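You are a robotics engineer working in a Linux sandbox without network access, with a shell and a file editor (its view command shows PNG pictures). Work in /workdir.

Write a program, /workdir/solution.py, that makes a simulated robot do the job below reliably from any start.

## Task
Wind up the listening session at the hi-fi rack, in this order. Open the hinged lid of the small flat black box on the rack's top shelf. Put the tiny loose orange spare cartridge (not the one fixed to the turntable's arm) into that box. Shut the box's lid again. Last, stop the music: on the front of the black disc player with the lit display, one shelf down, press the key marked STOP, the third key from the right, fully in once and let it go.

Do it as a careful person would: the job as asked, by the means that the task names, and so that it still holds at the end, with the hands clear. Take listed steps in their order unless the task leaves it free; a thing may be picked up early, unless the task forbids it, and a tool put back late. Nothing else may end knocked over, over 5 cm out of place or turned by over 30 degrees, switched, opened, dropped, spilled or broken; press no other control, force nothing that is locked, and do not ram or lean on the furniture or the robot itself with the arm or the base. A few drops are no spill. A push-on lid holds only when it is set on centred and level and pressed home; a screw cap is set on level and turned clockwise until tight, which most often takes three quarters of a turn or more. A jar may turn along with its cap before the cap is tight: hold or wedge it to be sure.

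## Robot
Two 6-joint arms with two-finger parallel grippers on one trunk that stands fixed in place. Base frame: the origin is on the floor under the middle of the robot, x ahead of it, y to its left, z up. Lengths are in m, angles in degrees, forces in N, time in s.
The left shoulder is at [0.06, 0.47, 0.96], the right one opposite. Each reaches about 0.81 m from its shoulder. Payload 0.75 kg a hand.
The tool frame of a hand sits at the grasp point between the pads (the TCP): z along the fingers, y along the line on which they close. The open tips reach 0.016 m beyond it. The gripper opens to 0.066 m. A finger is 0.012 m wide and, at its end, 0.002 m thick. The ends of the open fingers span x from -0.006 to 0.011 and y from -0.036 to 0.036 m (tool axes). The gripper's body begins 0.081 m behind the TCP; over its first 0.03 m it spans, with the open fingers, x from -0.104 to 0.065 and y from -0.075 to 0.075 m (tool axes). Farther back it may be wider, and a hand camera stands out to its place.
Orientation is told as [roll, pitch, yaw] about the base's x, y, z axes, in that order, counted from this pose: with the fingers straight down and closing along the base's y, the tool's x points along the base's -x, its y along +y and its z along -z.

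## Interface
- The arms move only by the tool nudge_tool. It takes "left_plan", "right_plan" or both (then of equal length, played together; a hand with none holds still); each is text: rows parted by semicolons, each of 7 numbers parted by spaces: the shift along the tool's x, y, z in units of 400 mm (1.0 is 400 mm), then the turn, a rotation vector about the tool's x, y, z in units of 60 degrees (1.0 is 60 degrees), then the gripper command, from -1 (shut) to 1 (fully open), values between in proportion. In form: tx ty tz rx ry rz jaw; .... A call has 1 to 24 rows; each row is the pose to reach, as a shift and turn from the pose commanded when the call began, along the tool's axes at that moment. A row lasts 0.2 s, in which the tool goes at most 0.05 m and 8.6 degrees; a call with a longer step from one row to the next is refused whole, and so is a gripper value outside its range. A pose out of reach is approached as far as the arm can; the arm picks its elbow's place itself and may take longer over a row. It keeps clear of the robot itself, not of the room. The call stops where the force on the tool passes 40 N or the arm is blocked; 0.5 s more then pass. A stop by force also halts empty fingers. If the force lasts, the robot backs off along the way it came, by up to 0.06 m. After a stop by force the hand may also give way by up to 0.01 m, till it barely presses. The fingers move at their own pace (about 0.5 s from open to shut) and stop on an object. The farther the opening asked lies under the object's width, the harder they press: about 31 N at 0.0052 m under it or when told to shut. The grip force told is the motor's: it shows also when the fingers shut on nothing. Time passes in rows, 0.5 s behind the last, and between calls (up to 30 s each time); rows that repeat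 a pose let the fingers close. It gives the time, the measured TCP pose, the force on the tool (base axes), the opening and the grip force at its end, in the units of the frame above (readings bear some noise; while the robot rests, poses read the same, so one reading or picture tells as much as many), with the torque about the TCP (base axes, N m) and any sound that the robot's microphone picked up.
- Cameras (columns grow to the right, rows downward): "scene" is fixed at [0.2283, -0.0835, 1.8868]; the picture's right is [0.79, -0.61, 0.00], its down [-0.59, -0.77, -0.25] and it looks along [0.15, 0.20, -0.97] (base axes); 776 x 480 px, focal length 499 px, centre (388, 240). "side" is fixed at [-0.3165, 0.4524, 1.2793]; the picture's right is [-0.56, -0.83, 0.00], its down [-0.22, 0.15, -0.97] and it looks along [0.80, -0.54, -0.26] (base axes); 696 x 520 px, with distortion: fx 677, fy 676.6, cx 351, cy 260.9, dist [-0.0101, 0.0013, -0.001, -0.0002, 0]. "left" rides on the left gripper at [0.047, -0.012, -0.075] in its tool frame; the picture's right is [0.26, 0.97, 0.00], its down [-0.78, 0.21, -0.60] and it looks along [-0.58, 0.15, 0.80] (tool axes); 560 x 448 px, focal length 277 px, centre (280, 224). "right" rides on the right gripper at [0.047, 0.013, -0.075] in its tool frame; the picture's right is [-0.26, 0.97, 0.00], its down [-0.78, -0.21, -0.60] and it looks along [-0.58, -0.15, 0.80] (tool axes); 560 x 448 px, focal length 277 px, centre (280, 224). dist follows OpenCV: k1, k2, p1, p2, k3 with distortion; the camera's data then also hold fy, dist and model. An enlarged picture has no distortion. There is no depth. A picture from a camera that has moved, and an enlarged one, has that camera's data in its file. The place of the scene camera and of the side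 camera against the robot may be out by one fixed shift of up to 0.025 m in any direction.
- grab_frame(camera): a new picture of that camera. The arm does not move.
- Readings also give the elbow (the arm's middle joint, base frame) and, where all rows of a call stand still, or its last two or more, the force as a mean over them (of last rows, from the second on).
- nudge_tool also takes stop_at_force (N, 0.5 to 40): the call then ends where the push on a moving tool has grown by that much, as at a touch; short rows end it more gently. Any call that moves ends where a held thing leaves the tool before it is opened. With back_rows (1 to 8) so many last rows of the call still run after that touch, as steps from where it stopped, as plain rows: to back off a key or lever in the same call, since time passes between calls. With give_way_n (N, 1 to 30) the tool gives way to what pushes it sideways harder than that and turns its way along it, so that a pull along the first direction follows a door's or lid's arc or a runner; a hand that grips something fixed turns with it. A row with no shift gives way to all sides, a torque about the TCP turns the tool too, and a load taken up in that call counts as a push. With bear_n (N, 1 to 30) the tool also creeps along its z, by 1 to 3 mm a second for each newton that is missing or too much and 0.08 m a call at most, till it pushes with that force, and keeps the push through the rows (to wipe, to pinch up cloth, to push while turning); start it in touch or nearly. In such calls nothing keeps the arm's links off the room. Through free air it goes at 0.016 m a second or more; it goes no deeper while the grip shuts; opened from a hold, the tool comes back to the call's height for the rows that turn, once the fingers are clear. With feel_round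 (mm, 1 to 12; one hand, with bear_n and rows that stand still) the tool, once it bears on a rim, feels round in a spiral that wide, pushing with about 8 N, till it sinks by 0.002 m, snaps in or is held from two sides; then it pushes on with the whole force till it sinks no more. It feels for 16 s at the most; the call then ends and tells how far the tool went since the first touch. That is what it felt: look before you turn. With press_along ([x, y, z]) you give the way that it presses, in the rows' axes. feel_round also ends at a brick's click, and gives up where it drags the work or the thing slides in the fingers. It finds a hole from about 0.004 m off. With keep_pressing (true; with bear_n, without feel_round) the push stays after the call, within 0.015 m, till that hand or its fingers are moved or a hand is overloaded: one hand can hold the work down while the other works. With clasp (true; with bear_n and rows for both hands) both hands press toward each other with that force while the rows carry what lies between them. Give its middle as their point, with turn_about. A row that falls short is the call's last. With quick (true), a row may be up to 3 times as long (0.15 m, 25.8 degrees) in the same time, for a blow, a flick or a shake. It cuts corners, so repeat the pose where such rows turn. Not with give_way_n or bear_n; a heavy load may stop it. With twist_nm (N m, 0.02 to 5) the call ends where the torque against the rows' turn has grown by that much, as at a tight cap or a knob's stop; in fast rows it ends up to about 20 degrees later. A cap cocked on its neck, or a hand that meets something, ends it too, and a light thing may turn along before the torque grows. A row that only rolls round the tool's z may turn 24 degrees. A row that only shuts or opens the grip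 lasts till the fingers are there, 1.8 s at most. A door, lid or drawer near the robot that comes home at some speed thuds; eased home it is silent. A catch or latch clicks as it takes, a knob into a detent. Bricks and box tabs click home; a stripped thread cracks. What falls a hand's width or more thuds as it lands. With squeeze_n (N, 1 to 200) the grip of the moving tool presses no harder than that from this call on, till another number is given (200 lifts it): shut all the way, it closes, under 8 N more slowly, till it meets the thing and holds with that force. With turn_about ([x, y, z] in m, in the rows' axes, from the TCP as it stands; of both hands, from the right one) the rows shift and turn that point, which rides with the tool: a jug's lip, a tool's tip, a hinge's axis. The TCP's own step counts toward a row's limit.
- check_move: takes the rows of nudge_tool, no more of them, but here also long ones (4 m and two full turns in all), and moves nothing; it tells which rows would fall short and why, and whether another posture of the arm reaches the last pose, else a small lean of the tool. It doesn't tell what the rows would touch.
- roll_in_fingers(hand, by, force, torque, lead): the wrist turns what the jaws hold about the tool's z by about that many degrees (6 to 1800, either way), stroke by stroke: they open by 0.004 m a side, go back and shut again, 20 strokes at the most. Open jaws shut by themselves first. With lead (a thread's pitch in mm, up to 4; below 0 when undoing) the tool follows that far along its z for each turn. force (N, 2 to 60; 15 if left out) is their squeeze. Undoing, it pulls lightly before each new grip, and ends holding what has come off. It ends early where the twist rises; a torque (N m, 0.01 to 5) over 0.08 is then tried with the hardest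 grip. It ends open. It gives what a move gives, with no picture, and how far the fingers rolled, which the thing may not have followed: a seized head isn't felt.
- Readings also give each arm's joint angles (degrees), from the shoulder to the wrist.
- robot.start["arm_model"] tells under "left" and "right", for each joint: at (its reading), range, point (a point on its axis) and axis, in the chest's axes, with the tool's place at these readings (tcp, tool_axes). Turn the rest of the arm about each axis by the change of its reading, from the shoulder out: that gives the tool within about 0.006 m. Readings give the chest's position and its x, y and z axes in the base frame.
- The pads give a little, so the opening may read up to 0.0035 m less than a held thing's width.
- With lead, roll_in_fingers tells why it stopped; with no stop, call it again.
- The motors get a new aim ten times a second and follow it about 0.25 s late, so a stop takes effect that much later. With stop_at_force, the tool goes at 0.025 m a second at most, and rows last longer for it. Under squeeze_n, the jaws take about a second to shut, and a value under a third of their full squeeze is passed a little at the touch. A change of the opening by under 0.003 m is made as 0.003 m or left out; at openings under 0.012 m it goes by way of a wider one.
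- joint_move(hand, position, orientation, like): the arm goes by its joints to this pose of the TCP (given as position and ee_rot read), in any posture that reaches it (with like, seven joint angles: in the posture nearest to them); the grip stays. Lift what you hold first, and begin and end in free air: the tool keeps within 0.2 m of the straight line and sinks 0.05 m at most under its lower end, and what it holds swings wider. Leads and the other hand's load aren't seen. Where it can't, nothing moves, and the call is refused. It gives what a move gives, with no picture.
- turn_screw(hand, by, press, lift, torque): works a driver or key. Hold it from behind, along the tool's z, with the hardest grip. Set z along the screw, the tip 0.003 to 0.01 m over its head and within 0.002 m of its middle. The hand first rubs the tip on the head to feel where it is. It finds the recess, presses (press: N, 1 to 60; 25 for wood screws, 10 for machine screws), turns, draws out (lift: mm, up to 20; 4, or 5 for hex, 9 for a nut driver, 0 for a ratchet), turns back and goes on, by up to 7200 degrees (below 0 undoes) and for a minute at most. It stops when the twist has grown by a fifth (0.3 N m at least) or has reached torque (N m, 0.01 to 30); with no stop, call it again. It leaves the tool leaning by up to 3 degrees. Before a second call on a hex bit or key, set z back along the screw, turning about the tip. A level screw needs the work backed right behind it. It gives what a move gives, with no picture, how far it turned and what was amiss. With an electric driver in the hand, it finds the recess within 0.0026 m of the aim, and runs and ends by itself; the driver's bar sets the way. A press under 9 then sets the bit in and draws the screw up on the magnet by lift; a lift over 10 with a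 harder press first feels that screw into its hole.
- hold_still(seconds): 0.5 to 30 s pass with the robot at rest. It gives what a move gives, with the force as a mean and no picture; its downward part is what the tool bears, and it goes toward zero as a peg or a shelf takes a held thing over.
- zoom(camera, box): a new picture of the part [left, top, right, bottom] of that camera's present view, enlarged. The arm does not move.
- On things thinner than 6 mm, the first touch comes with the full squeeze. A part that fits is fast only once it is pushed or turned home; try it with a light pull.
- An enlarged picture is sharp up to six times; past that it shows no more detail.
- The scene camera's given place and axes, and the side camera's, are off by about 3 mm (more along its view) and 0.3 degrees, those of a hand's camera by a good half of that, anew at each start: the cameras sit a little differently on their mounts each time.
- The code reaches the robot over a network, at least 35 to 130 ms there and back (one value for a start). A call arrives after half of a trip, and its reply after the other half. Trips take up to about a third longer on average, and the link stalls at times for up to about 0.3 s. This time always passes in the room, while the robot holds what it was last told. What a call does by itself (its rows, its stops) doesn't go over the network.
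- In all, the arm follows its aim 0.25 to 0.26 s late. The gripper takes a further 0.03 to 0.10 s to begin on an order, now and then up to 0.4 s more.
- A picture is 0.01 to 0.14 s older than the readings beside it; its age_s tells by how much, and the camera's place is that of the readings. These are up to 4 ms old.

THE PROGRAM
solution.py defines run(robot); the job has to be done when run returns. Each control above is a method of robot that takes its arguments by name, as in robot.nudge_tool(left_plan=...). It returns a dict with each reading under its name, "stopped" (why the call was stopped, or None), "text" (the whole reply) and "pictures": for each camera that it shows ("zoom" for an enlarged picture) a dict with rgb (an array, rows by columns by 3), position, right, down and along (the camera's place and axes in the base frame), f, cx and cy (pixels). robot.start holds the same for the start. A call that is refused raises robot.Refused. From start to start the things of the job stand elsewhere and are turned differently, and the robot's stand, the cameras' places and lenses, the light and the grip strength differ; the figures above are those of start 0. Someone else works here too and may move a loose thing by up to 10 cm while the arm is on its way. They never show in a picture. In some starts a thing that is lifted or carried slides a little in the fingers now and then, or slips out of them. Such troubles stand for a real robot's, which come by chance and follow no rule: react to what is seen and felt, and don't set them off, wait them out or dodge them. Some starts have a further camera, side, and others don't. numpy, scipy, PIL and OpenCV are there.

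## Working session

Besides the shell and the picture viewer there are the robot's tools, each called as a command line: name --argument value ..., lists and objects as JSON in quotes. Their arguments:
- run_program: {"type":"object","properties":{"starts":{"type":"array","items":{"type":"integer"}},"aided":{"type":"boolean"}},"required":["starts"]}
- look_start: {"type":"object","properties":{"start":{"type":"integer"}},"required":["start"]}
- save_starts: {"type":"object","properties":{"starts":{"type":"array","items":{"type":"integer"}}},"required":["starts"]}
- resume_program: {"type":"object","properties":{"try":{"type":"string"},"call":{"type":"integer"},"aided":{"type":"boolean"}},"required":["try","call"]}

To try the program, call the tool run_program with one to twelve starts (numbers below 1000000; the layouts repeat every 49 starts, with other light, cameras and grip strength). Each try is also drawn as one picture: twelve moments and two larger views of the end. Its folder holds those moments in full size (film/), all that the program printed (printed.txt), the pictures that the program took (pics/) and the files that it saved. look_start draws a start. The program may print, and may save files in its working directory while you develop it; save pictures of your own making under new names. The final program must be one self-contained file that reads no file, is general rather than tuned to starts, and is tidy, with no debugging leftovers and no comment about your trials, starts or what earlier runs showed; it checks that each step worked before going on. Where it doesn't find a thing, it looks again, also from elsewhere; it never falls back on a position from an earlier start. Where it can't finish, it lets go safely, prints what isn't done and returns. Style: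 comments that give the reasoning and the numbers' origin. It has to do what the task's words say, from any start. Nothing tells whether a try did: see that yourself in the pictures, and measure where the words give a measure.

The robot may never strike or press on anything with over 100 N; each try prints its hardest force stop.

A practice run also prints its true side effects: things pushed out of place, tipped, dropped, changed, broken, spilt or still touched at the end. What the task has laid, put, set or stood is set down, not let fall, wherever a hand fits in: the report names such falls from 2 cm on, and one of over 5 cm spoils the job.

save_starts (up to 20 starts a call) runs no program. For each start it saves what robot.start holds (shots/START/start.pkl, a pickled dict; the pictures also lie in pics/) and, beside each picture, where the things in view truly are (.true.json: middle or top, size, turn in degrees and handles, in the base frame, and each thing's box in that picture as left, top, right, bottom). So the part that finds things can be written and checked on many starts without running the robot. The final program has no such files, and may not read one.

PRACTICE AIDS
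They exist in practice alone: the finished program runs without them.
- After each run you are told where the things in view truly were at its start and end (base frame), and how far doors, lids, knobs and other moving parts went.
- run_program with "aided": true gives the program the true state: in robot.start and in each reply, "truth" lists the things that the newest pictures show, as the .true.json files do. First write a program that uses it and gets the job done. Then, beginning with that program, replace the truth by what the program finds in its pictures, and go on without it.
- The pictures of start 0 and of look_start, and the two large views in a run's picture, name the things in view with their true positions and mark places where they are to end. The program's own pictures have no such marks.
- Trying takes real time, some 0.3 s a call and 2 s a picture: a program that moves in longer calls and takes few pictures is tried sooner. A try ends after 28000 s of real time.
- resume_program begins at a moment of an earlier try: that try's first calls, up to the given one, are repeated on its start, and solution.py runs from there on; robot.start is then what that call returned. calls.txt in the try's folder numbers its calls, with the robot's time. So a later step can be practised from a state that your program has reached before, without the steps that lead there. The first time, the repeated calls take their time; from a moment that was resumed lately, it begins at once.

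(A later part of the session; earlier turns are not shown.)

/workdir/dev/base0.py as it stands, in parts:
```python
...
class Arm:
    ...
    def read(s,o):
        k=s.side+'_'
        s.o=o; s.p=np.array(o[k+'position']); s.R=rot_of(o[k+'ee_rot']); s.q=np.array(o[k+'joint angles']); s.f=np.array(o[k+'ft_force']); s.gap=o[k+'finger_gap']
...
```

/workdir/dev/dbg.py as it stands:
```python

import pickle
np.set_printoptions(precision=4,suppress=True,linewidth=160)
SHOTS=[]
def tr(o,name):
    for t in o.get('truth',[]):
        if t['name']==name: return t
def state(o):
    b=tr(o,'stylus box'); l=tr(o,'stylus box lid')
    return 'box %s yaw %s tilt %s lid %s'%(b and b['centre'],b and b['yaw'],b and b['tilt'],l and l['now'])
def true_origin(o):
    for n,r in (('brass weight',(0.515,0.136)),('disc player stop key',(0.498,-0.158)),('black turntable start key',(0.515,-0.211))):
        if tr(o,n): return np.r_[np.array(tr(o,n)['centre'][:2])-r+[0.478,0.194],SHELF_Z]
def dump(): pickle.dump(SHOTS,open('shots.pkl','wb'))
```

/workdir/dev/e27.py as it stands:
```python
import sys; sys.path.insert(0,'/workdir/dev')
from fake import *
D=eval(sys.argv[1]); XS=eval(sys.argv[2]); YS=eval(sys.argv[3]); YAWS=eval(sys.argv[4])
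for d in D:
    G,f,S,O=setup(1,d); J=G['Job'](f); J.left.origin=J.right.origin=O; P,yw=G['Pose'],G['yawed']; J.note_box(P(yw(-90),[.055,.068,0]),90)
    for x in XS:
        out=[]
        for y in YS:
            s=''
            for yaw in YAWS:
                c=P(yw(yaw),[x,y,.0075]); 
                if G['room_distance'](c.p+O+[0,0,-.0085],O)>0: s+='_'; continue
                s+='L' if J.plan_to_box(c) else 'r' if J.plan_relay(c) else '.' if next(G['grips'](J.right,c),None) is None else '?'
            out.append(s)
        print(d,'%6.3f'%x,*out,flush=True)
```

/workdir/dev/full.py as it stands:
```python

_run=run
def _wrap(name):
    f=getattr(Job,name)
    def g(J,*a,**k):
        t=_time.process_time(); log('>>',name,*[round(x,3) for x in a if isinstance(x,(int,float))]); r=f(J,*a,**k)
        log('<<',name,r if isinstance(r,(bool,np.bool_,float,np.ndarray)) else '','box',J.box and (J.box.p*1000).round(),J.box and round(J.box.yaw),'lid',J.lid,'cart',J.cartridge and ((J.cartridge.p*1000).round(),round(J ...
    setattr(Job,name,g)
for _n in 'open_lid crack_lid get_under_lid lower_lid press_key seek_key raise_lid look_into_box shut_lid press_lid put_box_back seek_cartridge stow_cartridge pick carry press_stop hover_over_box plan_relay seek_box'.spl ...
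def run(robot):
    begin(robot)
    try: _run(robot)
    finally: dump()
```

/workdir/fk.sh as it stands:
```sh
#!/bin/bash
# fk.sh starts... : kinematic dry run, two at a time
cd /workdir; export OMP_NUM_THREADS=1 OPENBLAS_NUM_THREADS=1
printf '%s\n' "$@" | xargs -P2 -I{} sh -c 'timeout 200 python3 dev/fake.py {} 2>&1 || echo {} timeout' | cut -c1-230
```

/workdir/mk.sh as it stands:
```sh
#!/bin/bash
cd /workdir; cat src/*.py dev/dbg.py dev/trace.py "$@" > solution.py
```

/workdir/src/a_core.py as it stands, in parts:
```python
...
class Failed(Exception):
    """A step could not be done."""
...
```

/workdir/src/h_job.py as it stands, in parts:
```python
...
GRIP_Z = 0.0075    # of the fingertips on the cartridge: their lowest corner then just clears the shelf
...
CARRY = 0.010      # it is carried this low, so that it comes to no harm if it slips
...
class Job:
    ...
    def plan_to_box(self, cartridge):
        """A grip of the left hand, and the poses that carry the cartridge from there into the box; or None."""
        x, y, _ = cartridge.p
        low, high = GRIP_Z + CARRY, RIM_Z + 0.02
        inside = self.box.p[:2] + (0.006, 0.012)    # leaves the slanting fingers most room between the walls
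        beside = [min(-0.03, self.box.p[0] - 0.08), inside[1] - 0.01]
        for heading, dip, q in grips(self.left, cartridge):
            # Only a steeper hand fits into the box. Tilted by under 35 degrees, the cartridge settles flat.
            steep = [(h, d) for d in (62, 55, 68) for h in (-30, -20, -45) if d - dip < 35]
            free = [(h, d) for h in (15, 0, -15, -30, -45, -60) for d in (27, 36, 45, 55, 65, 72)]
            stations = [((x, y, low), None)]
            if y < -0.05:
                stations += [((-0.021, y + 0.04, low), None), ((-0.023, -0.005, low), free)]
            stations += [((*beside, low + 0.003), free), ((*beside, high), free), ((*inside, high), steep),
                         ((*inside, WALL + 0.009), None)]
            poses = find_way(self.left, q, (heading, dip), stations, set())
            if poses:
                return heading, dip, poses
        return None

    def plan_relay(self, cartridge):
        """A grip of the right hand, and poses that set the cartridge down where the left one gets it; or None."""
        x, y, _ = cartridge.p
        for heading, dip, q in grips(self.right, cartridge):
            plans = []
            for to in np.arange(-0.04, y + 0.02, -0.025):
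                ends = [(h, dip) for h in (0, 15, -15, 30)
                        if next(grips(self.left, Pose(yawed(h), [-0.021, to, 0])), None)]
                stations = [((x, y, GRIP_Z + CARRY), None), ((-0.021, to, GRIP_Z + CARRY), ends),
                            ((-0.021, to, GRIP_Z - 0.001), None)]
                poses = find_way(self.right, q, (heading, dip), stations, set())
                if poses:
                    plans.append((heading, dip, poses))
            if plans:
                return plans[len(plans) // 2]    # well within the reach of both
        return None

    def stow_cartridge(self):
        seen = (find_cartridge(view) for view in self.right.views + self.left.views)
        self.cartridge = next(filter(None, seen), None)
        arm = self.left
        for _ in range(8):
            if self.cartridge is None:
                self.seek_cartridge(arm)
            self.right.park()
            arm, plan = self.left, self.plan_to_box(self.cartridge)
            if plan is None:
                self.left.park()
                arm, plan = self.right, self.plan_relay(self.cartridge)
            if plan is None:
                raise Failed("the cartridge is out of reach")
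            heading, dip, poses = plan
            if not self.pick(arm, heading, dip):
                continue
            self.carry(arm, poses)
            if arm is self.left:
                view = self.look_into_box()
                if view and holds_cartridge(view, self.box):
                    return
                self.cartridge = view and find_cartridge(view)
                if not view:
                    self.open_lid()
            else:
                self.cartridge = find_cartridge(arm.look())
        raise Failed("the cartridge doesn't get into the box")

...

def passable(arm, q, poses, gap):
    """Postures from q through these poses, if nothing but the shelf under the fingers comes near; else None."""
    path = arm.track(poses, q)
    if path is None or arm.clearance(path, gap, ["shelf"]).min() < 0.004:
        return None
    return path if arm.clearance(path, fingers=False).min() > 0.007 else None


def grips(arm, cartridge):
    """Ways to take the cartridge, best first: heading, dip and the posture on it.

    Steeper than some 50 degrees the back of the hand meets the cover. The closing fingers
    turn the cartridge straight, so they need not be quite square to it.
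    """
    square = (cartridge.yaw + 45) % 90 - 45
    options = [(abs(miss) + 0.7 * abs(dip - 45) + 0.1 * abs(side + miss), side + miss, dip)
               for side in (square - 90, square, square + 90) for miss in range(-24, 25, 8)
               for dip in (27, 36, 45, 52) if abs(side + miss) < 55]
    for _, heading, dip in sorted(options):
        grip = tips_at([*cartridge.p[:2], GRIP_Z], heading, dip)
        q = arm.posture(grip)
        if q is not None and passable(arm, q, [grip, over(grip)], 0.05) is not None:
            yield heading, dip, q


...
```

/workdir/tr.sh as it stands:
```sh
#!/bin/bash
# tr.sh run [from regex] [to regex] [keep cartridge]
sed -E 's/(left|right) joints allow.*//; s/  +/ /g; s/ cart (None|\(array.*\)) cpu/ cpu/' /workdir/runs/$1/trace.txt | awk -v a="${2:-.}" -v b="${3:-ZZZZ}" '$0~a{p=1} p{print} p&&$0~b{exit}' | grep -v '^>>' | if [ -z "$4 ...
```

View /workdir/pics/m.png

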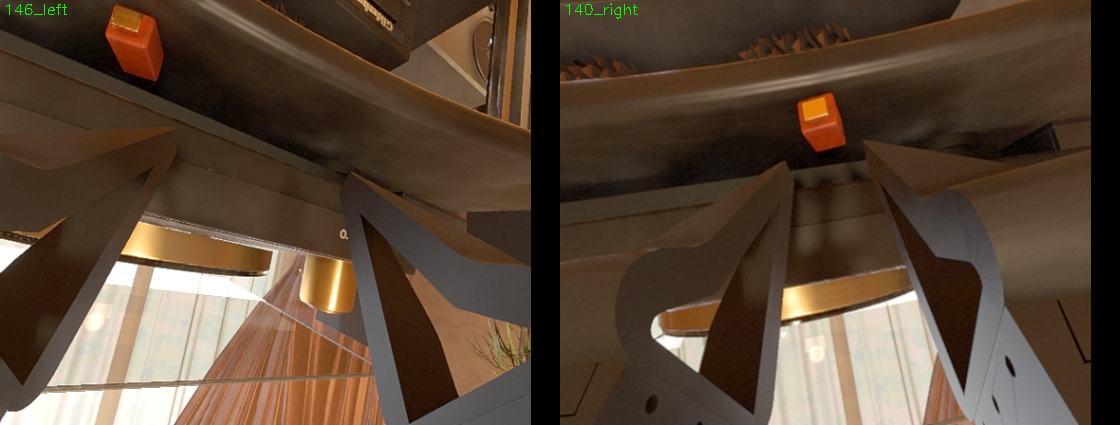

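```bash
cd /workdir && python3 - <<'EOF'
s=open('src/h_job.py').read()
s=s.replace("steep = [(h, d) for d in (62, 55, 68) for h in (-30, -20, -45) if d - dip < 35]","steep = [(h, d) for d in (62, 55, 68) for h in (-30, -20, -45) if d - dip <= 35]")
s=s.replace("            stations = [((x, y, low), None)]\n","            stations = [(lifted(cartridge), None)]\n")
s=s.replace("stations = [((x, y, GRIP_Z + CARRY), None), ((-0.021, to","stations = [(lifted(cartridge), None), ((-0.021, to")
s=s.replace("for dip in (27, 36, 45, 52) if","for dip in (20, 27, 36, 45, 52) if")
s=s.replace("        x, y, _ = cartridge.p\n        low,","        y = cartridge.p[1]\n        low,")
s=s.replace("        x, y, _ = cartridge.p\n        for heading, dip, q in grips(self.right","        y = cartridge.p[1]\n        for heading, dip, q in grips(self.right")
s=s.replace('''def passable(''','''def lifted(cartridge):
    """Where the fingertips go first with it: a little up, and out from under the plinth if it lies there."""
    x, y, _ = cartridge.p
    return min(x, -0.018) if y < 0.02 else x, y, GRIP_Z + CARRY


def passable(''')
open('src/h_job.py','w').write(s)
EOF
./mk.sh dev/full.py; ./tr.sh 031_start2 'pick:' '<< pick True' 1 | cut -c1-140 | head -4
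export OMP_NUM_THREADS=1 OPENBLAS_NUM_THREADS=1; time (python3 dev/e27.py "[(0.05,-.05)]" "[-.03,-.003,.003,.009]" "[-.5,-.42,-.228,-.05,.0]" "[0,20,45,70]" & python3 dev/e27.py "[(-.15,.05)]" "[-.03,-.003,.003,.009]" "[-.5,-.42,-.228,-.05,.0]" "[0,20,45,70]"; wait)
```

```text
pick:1134 l n19 t163 tip -45 -262 45 h-23 d25 g66 f -4 24 2 | box 64 72 13 y-90 t0 lid 95.9 | c -9 -204 7 y-88 t0 stops so far: 1, the harde
<< pick False box [61. 75. -0.] -90 lid 98.0 cpu 0.3
stow_cart:1109 r n2 t164 tip -129 -573 302 h-2 d80 g66 f 0 0 0 | box 64 72 13 y-90 t0 lid 95.9 | c -8 -198 7 y-87 t0 stops so far: 1, the ha
pick:1134 l n10 t167 tip -31 -197 56 h-2 d43 g66 f 0 -1 3 | box 64 72 13 y-90 t0 lid 95.9 | c -8 -198 7 y-87 t0 stops so far: 1, the hardest
(-0.15, 0.05) -0.030 rLLL LLLL LLLL LLLL LLLL
(0.05, -0.05) -0.030 rrrr rrrr LLLL LLLL LLLL
(-0.15, 0.05) -0.003 rrrr rrLL LLLL LLLL LLLL
(0.05, -0.05) -0.003 rrrr rrrr LrLL LLLL LLLL
(-0.15, 0.05)  0.003 rrr? rr.r LL.L LL.L LL.L
(-0.15, 0.05)  0.009 r.?? r... L... L... ....
(0.05, -0.05)  0.003 .??? rr.r Lr.L LL.L LL.L
(0.05, -0.05)  0.009 .??? r... r... L... ....
real	2m48.617s
user	4m24.483s
sys	0m1.348s
```

```bash
cd /workdir && python3 - <<'EOF'
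s=open('src/h_job.py').read()
s=s.replace('''            if plan is None:
                raise Failed("the cartridge is out of reach")
''','''            if plan is None:    # seemingly out of reach: see whether it really lies there
                self.cartridge = None
                continue
''')
open('src/h_job.py','w').write(s)
EOF
./mk.sh dev/full.py; ./fk.sh 2 7
cat > sm.sh <<'EOF'
#!/bin/bash
# sm.sh NNN : one-line summaries of the steps of a batch
for d in /workdir/runs/$1_*; do echo "== $(basename $d) $(grep -o 'CAL left.*\]' $d/trace.txt | grep -o '\[[^[]*$') $(tail -1 $d/printed.txt | cut -c1-100)"
python3 - $d <<'PY'
import sys,re
L=open(sys.argv[1]+'/trace.txt').read().split('\n'); out=[]; last=''
for i,l in enumerate(L):
    m=re.search(r'box (-?\d+) (-?\d+) \d+ y(-?\d+) t(\d+) lid (-?[\d.]+)',l)
    if m: last=m
    if 'STOP stopped' in l or 'leant' in l: out.append('!'+l.split(':')[0][:8]+('(lean %s)'%re.search(r'up to (\d+)',l).group(1) if 'leant' in l and re.search(r'up to (\d+)',l) else ''))
    if l.startswith('<<'):
        w=l.split(); n=w[1]
        if n=='hover_over_box': out.append('h(%s,%s,%s)'%last.group(1,2,3) if last else 'h')
        elif n=='crack_lid': out.append('crack %d/%s'%(float(w[2])*1000,last.group(5)))
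        elif n in('get_under_lid','pick','press_key'): out.append(n[:9]+('+' if w[2]=='True' else '-'))
        elif n in('raise_lid','lower_lid','press_lid'): out.append('%s(%s,%s,%d)'%(n[:5],last.group(1),last.group(2),float(last.group(5))))
        elif n in('seek_cartridge','plan_relay','seek_box','carry'): out.append(n)
print(*out)
PY
done
EOF
chmod +x sm.sh; ./sm.sh 031
```

```text
7 [-0.1 -0.1] cart -0.27 0 rows 986 room 11 carry:1182 l h-23 d36 ->y0.08 h-30 Stopped, as the right arm can't follow its path. Not done: p 11s
2 [-0.1 -0.1] cart -0.27 0 rows 1040 room 11 carry:1182 l h-23 d36 ->y0.08 h-29 Stopped, as the right arm can't follow its path. Not done: p 14s
== 031_start1 [-4.  -2.  -2.5] Stopped, as the cartridge is out of reach. Not done: put the cartridge into the box; shut the lid; p
seek_box h(60,71,5) h(0,84,-25) h(49,83,-52) h(1,68,-102) h(52,64,-89) crack 120/-0.0 get_under- h(52,61,-89) !crack_li crack 120/2.6 get_under+ raise(69,72,95) plan_relay pick+ carry pick- plan_relay
== 031_start2 [13.  -2.  -7.5] Stopped, as the lid doesn't shut. Not done: shut the lid; put the box back; press STOP.
seek_box h(13,73,175) h(43,76,-153) h(-3,77,-121) h(52,64,-92) !crack_li crack 121/2.6 get_under+ raise(64,72,95) pick- pick+ carry lower(65,71,95) lower(65,71,95) lower(65,71,95)
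== 031_start6 [ 4.   8.5 -1.5] Stopped, as a pose is out of the left arm's reach. Not done: shut the lid; put the box back; press S
seek_box h(-26,62,13) h(46,91,-7) h(-1,92,-32) h(50,90,-60) h(55,73,-96) crack 114/3.1 get_under+ raise(61,66,86) pick+ carry
== 031_start9 [ 1.   5.5 -0.5] Done.
seek_box h(17,75,-176) h(42,77,-144) h(-1,76,-97) h(51,64,-86) crack 116/3.4 get_under+ raise(52,67,90) pick+ carry lower(52,67,29) h(51,66,-90) h(-2,82,-129) h(47,90,-149) h(17,87,-163) h(13,82,-168) press_key+
```

run_program --starts '[1,2,6,7,10,13]' --aided true

```text
start 1: the program ran to its end; ended at 374 s after 175 calls; force stops 0; side effects: none; picture: runs/032_start1/film.png
truly, at the start (base frame, m): stylus box lid middle [0.537, 0.215, 0.916], turned to -0.0 degrees (shut 0.0, open 105.0); spare cartridge middle [0.449, -0.179, 0.893], turned 110.0 degrees; stylus box middle [0.538, 0.215, 0.899], turned -85.0 degrees; disc player stop key middle [0.498, -0.208, 0.701], slid to -0.0 (shut 0.0, open 0.002); brass weight middle [0.515, 0.086, 0.986], turned -90.0 degrees; black turntable speed key middle [0.515, -0.221, 0.98], slid to -0.0 (shut 0.0, open 0.002); black turntable start key middle [0.515, -0.261, 0.98], slid to -0.0 (shut 0.0, open 0.002); turntable lid middle [0.671, -0.096, 1.028], turned to -0.0 degrees (shut 0.0, open 75.0); record middle [0.69, -0.046, 0.995], turned -90.0 degrees; black turntable platter middle [0.69, -0.046, 0.981], turned to -0.0 degrees (shut 0.0, open 360.0)
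truly, at the end (base frame, m): stylus box lid middle [0.544, 0.211, 0.916], turned to -0.0 degrees (shut 0.0, open 105.0); spare cartridge middle [0.533, 0.216, 0.899], turned 169.0 degrees; stylus box middle [0.545, 0.211, 0.899], turned -82.0 degrees; disc player stop key middle [0.498, -0.208, 0.701], slid to -0.0 (shut 0.0, open 0.002); black turntable start key middle [0.515, -0.261, 0.98], slid to -0.0 (shut 0.0, open 0.002); black turntable speed key middle [0.515, -0.221, 0.98], slid to -0.0 (shut 0.0, open 0.002)
truly, parts that move: stylus box lid turns from 0 (shut) to 105 (open) degrees: -0 at the start, -0 to 90 on the way, -0 at the end; disc player stop key slides from 0 (shut) to 2 (open) mm: -0 at the start, -0 to 2 on the way, -0 at the end; black turntable speed key slides from 0 (shut) to 2 (open) mm: -0 at the start, -0 to -0 on the way, -0 at the end; black turntable start key slides from 0 (shut) to 2 (open) mm: -0 at the start, -0 to -0 on the way, -0 at the end; turntable lid turns from 0 (shut) to 75 (open) degrees: -0 at the start, -0 to -0 on the way, -0 at the end; black turntable platter turns from 0 (shut) to 360 (open) degrees: -0 at the start, -0 to -0 on the way, 0 at the end; disc tray slides from 0 (shut) to 150 (open) mm: 0 at the start, 0 to 0 on the way, 0 at the end; disc player open key slides from 0 (shut) to 2 (open) mm: -0 at the start, -0 to -0 on the way, -0 at the end
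Done.

start 2: the program ran to its end; ended at 368 s after 161 calls; force stops 0; side effects: none; picture: runs/032_start2/film.png
truly, at the start (base frame, m): stylus box lid middle [0.392, 0.167, 0.916], turned to -0.0 degrees (shut 0.0, open 105.0); spare cartridge middle [0.357, -0.18, 0.893], turned -90.0 degrees; stylus box middle [0.391, 0.167, 0.899], turned 85.0 degrees; disc player stop key middle [0.398, -0.258, 0.701], slid to -0.0 (shut 0.0, open 0.002); brass weight middle [0.415, 0.036, 0.986], turned -90.0 degrees; black turntable speed key middle [0.415, -0.271, 0.98], slid to -0.0 (shut 0.0, open 0.002); black turntable start key middle [0.415, -0.311, 0.98], slid to -0.0 (shut 0.0, open 0.002); turntable lid middle [0.571, -0.146, 1.028], turned to -0.0 degrees (shut 0.0, open 75.0); record middle [0.59, -0.096, 0.995], turned -90.0 degrees; black turntable platter middle [0.59, -0.096, 0.981], turned to -0.0 degrees (shut 0.0, open 360.0); black turntable middle [0.577, -0.146, 0.952], turned -90.0 degrees
truly, at the end (base frame, m): stylus box lid middle [0.398, 0.167, 0.916], turned to -0.0 degrees (shut 0.0, open 105.0); spare cartridge middle [0.407, 0.153, 0.899], turned 149.0 degrees; stylus box middle [0.397, 0.167, 0.899], turned 90.0 degrees; disc player stop key middle [0.398, -0.258, 0.701], slid to -0.0 (shut 0.0, open 0.002); black turntable start key middle [0.415, -0.311, 0.98], slid to -0.0 (shut 0.0, open 0.002); black turntable speed key middle [0.415, -0.271, 0.98], slid to -0.0 (shut 0.0, open 0.002)
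truly, parts that move: stylus box lid turns from 0 (shut) to 105 (open) degrees: -0 at the start, -0 to 90 on the way, -0 at the end; disc player stop key slides from 0 (shut) to 2 (open) mm: -0 at the start, -0 to 2 on the way, -0 at the end; black turntable speed key slides from 0 (shut) to 2 (open) mm: -0 at the start, -0 to -0 on the way, -0 at the end; black turntable start key slides from 0 (shut) to 2 (open) mm: -0 at the start, -0 to -0 on the way, -0 at the end; turntable lid turns from 0 (shut) to 75 (open) degrees: -0 at the start, -0 to -0 on the way, -0 at the end; black turntable platter turns from 0 (shut) to 360 (open) degrees: -0 at the start, -0 to -0 on the way, 0 at the end; disc player open key slides from 0 (shut) to 2 (open) mm: -0 at the start, -0 to -0 on the way, -0 at the end; disc tray slides from 0 (shut) to 150 (open) mm: 0 at the start, 0 to 0 on the way, 0 at the end
Done.

start 6: the program ran to its end; ended at 220 s after 116 calls; force stops 0; side effects: stylus box was pushed out of place; picture: runs/032_start6/film.png
truly, at the start (base frame, m): stylus box lid middle [0.501, 0.306, 0.916], turned to -0.0 degrees (shut 0.0, open 105.0); spare cartridge middle [0.503, -0.066, 0.893], turned 1.0 degrees; stylus box middle [0.502, 0.306, 0.899], turned -77.0 degrees; disc player stop key middle [0.548, -0.108, 0.701], slid to -0.0 (shut 0.0, open 0.002); brass weight middle [0.565, 0.186, 0.986], turned -90.0 degrees; fir cone middle [0.601, -0.728, 0.967], turned -96.0 degrees; black turntable start key middle [0.565, -0.161, 0.98], slid to -0.0 (shut 0.0, open 0.002)
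truly, at the end (base frame, m): stylus box lid middle [0.578, 0.305, 0.926], turned to 9.6 degrees (shut 0.0, open 105.0); spare cartridge middle [0.503, -0.066, 0.893], turned 1.0 degrees; stylus box middle [0.578, 0.305, 0.899], turned -180.0 degrees; disc player stop key middle [0.548, -0.108, 0.701], slid to -0.0 (shut 0.0, open 0.002); brass weight middle [0.565, 0.186, 0.986], turned -90.0 degrees; record middle [0.74, 0.054, 0.995], turned -90.0 degrees; black turntable platter middle [0.74, 0.054, 0.981], turned to 0.0 degrees (shut 0.0, open 360.0); turntable lid middle [0.721, 0.004, 1.028], turned to -0.0 degrees (shut 0.0, open 75.0); fir cone middle [0.59, 0.085, 0.791], turned -86.0 degrees; black turntable middle [0.727, 0.004, 0.952], turned -90.0 degrees; disc tray middle [0.641, 0.125, 0.726], slid to 0.0 (shut 0.0, open 0.15)
truly, parts that move: stylus box lid turns from 0 (shut) to 105 (open) degrees: -0 at the start, -0 to 9.6 on the way, 9.6 at the end; disc player stop key slides from 0 (shut) to 2 (open) mm: -0 at the start, -0 to -0 on the way, -0 at the end; black turntable start key slides from 0 (shut) to 2 (open) mm: -0 at the start, -0 to -0 on the way, -0 at the end; black turntable platter turns from 0 (shut) to 360 (open) degrees: -0 at the start, -0 to -0 on the way, 0 at the end; turntable lid turns from 0 (shut) to 75 (open) degrees: -0 at the start, -0 to -0 on the way, -0 at the end; black turntable speed key slides from 0 (shut) to 2 (open) mm: -0 at the start, -0 to -0 on the way, -0 at the end; disc tray slides from 0 (shut) to 150 (open) mm: 0 at the start, 0 to 0 on the way, 0 at the end; disc player open key slides from 0 (shut) to 2 (open) mm: -0 at the start, -0 to -0 on the way, -0 at the end
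Stopped, as the box keeps moving. Not done: open the lid; put the cartridge into the box; shut the lid and put the box back; press STOP.

start 7: the program ran to its end; ended at 423 s after 194 calls; force stops 1, the hardest at 40 N; side effects: stylus box was pushed out of place; picture: runs/032_start7/film.png
truly, at the start (base frame, m): stylus box lid middle [0.41, 0.159, 0.916], turned to -0.0 degrees (shut 0.0, open 105.0); spare cartridge middle [0.357, -0.18, 0.893], turned -90.0 degrees; stylus box middle [0.411, 0.159, 0.899], turned -103.0 degrees; disc player stop key middle [0.398, -0.258, 0.701], slid to -0.0 (shut 0.0, open 0.002); brass weight middle [0.415, 0.036, 0.986], turned -90.0 degrees; black turntable speed key middle [0.415, -0.271, 0.98], slid to -0.0 (shut 0.0, open 0.002); black turntable start key middle [0.415, -0.311, 0.98], slid to -0.0 (shut 0.0, open 0.002); turntable lid middle [0.571, -0.146, 1.028], turned to -0.0 degrees (shut 0.0, open 75.0); record middle [0.59, -0.096, 0.995], turned -90.0 degrees; black turntable platter middle [0.59, -0.096, 0.981], turned to -0.0 degrees (shut 0.0, open 360.0); black turntable middle [0.577, -0.146, 0.952], turned -90.0 degrees; fir cone middle [0.44, -0.065, 0.791], turned -86.0 degrees; fir cone middle [0.45, -0.24, 0.789], turned -88.0 degrees; black turntable cue lever middle [0.632, -0.326, 0.985], turned to -0.0 degrees (shut 0.0, open 50.0)
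truly, at the end (base frame, m): stylus box lid middle [0.451, 0.161, 0.916], turned to -0.0 degrees (shut 0.0, open 105.0); spare cartridge middle [0.464, 0.167, 0.899], turned -108.0 degrees; stylus box middle [0.452, 0.16, 0.899], turned -176.0 degrees; disc player stop key middle [0.398, -0.258, 0.701], slid to -0.0 (shut 0.0, open 0.002); brass weight middle [0.415, 0.036, 0.986], turned -90.0 degrees; black turntable start key middle [0.415, -0.311, 0.98], slid to -0.0 (shut 0.0, open 0.002); black turntable speed key middle [0.415, -0.271, 0.98], slid to -0.0 (shut 0.0, open 0.002); record middle [0.59, -0.096, 0.995], turned -90.0 degrees; black turntable platter middle [0.59, -0.096, 0.981], turned to 0.0 degrees (shut 0.0, open 360.0); turntable lid middle [0.571, -0.146, 1.028], turned to -0.0 degrees (shut 0.0, open 75.0); fir cone middle [0.44, -0.065, 0.791], turned -86.0 degrees; black turntable middle [0.577, -0.146, 0.952], turned -90.0 degrees
truly, parts that move: stylus box lid turns from 0 (shut) to 105 (open) degrees: -0 at the start, -0 to 90.2 on the way, -0 at the end; disc player stop key slides from 0 (shut) to 2 (open) mm: -0 at the start, -0 to -0 on the way, -0 at the end; black turntable speed key slides from 0 (shut) to 2 (open) mm: -0 at the start, -0 to -0 on the way, -0 at the end; black turntable start key slides from 0 (shut) to 2 (open) mm: -0 at the start, -0 to -0 on the way, -0 at the end; turntable lid turns from 0 (shut) to 75 (open) degrees: -0 at the start, -0 to -0 on the way, -0 at the end; black turntable platter turns from 0 (shut) to 360 (open) degrees: -0 at the start, -0 to -0 on the way, 0 at the end; black turntable cue lever turns from 0 (shut) to 50 (open) degrees: -0 at the start, -0 to -0 on the way, -0 at the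 end; disc tray slides from 0 (shut) to 150 (open) mm: 0 at the start, 0 to 0 on the way, 0 at the end
Stopped, as the box keeps moving. Not done: shut the lid and put the box back; press STOP.

start 10: the program ran to its end; ended at 345 s after 166 calls; force stops 0; side effects: none; picture: runs/032_start10/film.png
truly, at the start (base frame, m): stylus box lid middle [0.479, 0.245, 0.916], turned to -0.0 degrees (shut 0.0, open 105.0); spare cartridge middle [0.454, -0.095, 0.893], turned 169.0 degrees; stylus box middle [0.48, 0.245, 0.899], turned -90.0 degrees; disc player stop key middle [0.498, -0.158, 0.701], slid to -0.0 (shut 0.0, open 0.002); brass weight middle [0.515, 0.136, 0.986], turned -90.0 degrees; black turntable start key middle [0.515, -0.211, 0.98], slid to -0.0 (shut 0.0, open 0.002); black turntable speed key middle [0.515, -0.171, 0.98], slid to -0.0 (shut 0.0, open 0.002); fir cone middle [0.551, -0.778, 0.967], turned -96.0 degrees
truly, at the end (base frame, m): stylus box lid middle [0.482, 0.246, 0.916], turned to -0.0 degrees (shut 0.0, open 105.0); spare cartridge middle [0.473, 0.252, 0.899], turned -108.0 degrees; stylus box middle [0.483, 0.246, 0.899], turned -89.0 degrees; disc player stop key middle [0.498, -0.158, 0.701], slid to -0.0 (shut 0.0, open 0.002); black turntable start key middle [0.515, -0.211, 0.98], slid to -0.0 (shut 0.0, open 0.002)
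truly, parts that move: stylus box lid turns from 0 (shut) to 105 (open) degrees: -0 at the start, -0 to 90 on the way, -0 at the end; disc player stop key slides from 0 (shut) to 2 (open) mm: -0 at the start, -0 to 2 on the way, -0 at the end; black turntable start key slides from 0 (shut) to 2 (open) mm: -0 at the start, -0 to -0 on the way, -0 at the end; black turntable speed key slides from 0 (shut) to 2 (open) mm: -0 at the start, -0 to -0 on the way, -0 at the end; turntable lid turns from 0 (shut) to 75 (open) degrees: -0 at the start, -0 to -0 on the way, -0 at the end; black turntable platter turns from 0 (shut) to 360 (open) degrees: -0 at the start, -0 to -0 on the way, 0 at the end; disc tray slides from 0 (shut) to 150 (open) mm: 0 at the start, 0 to 0 on the way, 0 at the end; disc player open key slides from 0 (shut) to 2 (open) mm: -0 at the start, -0 to -0 on the way, -0 at the end
Done.

start 13: the program ran to its end; ended at 351 s after 158 calls; force stops 0; side effects: none; picture: runs/032_start13/film.png
truly, at the start (base frame, m): stylus box lid middle [0.429, 0.195, 0.916], turned to -0.0 degrees (shut 0.0, open 105.0); spare cartridge middle [0.402, -0.083, 0.893], turned -7.0 degrees; stylus box middle [0.43, 0.195, 0.899], turned -90.0 degrees; disc player stop key middle [0.448, -0.208, 0.701], slid to -0.0 (shut 0.0, open 0.002); brass weight middle [0.465, 0.086, 0.986], turned -90.0 degrees; black turntable speed key middle [0.465, -0.221, 0.98], slid to -0.0 (shut 0.0, open 0.002); black turntable start key middle [0.465, -0.261, 0.98], slid to -0.0 (shut 0.0, open 0.002); turntable lid middle [0.621, -0.096, 1.028], turned to -0.0 degrees (shut 0.0, open 75.0); record middle [0.64, -0.046, 0.995], turned -90.0 degrees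; black turntable platter middle [0.64, -0.046, 0.981], turned to -0.0 degrees (shut 0.0, open 360.0); black turntable middle [0.627, -0.096, 0.952], turned -90.0 degrees; fir cone middle [0.49, -0.015, 0.791], turned -86.0 degrees; fir cone middle [0.5, -0.19, 0.789], turned -88.0 degrees; fir cone middle [0.545, -0.088, 0.79], turned -93.0 degrees
truly, at the end (base frame, m): stylus box lid middle [0.432, 0.193, 0.916], turned to -0.0 degrees (shut 0.0, open 105.0); spare cartridge middle [0.42, 0.2, 0.899], turned 72.0 degrees; stylus box middle [0.433, 0.193, 0.899], turned -87.0 degrees; disc player stop key middle [0.448, -0.208, 0.701], slid to -0.0 (shut 0.0, open 0.002); black turntable start key middle [0.465, -0.261, 0.98], slid to -0.0 (shut 0.0, open 0.002); black turntable speed key middle [0.465, -0.221, 0.98], slid to -0.0 (shut 0.0, open 0.002)
truly, parts that move: stylus box lid turns from 0 (shut) to 105 (open) degrees: -0 at the start, -0 to 90 on the way, -0 at the end; disc player stop key slides from 0 (shut) to 2 (open) mm: -0 at the start, -0 to 2 on the way, -0 at the end; black turntable speed key slides from 0 (shut) to 2 (open) mm: -0 at the start, -0 to -0 on the way, -0 at the end; black turntable start key slides from 0 (shut) to 2 (open) mm: -0 at the start, -0 to -0 on the way, -0 at the end; turntable lid turns from 0 (shut) to 75 (open) degrees: -0 at the start, -0 to -0 on the way, -0 at the end; black turntable platter turns from 0 (shut) to 360 (open) degrees: -0 at the start, -0 to -0 on the way, 0 at the end; disc tray slides from 0 (shut) to 150 (open) mm: 0 at the start, 0 to 0 on the way, 0 at the end; disc player open key slides from 0 (shut) to 2 (open) mm: -0 at the start, -0 to -0 on the way, -0 at the end
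Done.
```

```bash
cd /workdir && ls && wc -l src/*.py && ./sm.sh 032
```

```text
dev
fk.sh
lib_dev.py
mk.sh
pics
runs
shots
sm.sh
solution.py
src
src_old
start0
tr.sh
  125 src/a_core.py
   69 src/b_room.py
  219 src/c_arm.py
   56 src/d_view.py
   79 src/e_survey.py
  146 src/f_box.py
   74 src/g_things.py
  617 src/h_job.py
 1385 total
== 032_start1 [-5.  -2.  -1.5] Done.
seek_box h(60,71,5) h(0,85,-25) h(48,81,-56) h(54,64,-96) crack 120/4.3 get_under+ raise(63,67,90) plan_relay pick+ carry pick+ carry lower(63,67,26) press(64,66,0) h(64,66,-90) h(0,76,-44) h(45,74,-5) h(67,67,8) press_key+
== 032_start10 [ 3.5 -6.5 -2.5] Done.
seek_box h(2,51,0) h(45,86,-19) h(3,81,-44) h(52,78,-72) h(56,62,-93) crack 125/4.7 get_under+ raise(59,67,90) pick+ carry lower(61,67,29) press(62,65,0) h(62,65,-90) h(2,75,-46) h(48,76,-9) h(5,52,1) press_key+
== 032_start13 [ 6.5  0.5 -0.5] Done.
seek_box h(2,51,0) h(48,88,-19) h(2,88,-44) h(52,73,-94) crack 120/2.9 get_under+ raise(56,67,90) pick+ carry lower(62,64,33) press(63,63,0) h(63,63,-90) h(0,77,-45) h(46,78,-10) h(5,49,3) press_key+
== 032_start2 [12.5 -3.  -8. ] Done.
seek_box h(13,73,175) h(45,76,-152) h(-3,78,-121) h(52,64,-91) crack 121/2.6 get_under+ raise(54,67,90) pick+ carry lower(60,64,35) press(60,63,0) h(60,63,-90) h(4,79,-129) h(48,88,-147) h(5,86,-167) h(19,73,-180) press_key+
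== 032_start6 [ 4.5  9.  -1. ] Stopped, as the box keeps moving. Not done: open the lid; put the cartridge into the box; shut the l
seek_box h(-26,62,13) h(46,91,-6) h(-1,92,-29) h(49,91,-54) h(0,75,-109) h(53,68,-88) crack 115/3.3 get_under- seek_box seek_box seek_box seek_box seek_box
== 032_start7 [ 0.5  0.  -4. ] Stopped, as the box keeps moving. Not done: shut the lid and put the box back; press STOP.
seek_box seek_box h(33,65,-13) h(-2,86,-42) h(47,75,-77) h(51,62,-92) crack 119/3.0 get_under+ !raise_li raise(72,67,90) pick+ carry lower(77,64,40) press(81,62,0) h(81,62,-91) h(74,66,-86) seek_box h(74,66,-86) seek_box h(74,66,-86) h(74,66,-86) h(74,66,-86) seek_box seek_box seek_box seek_box seek_box
```

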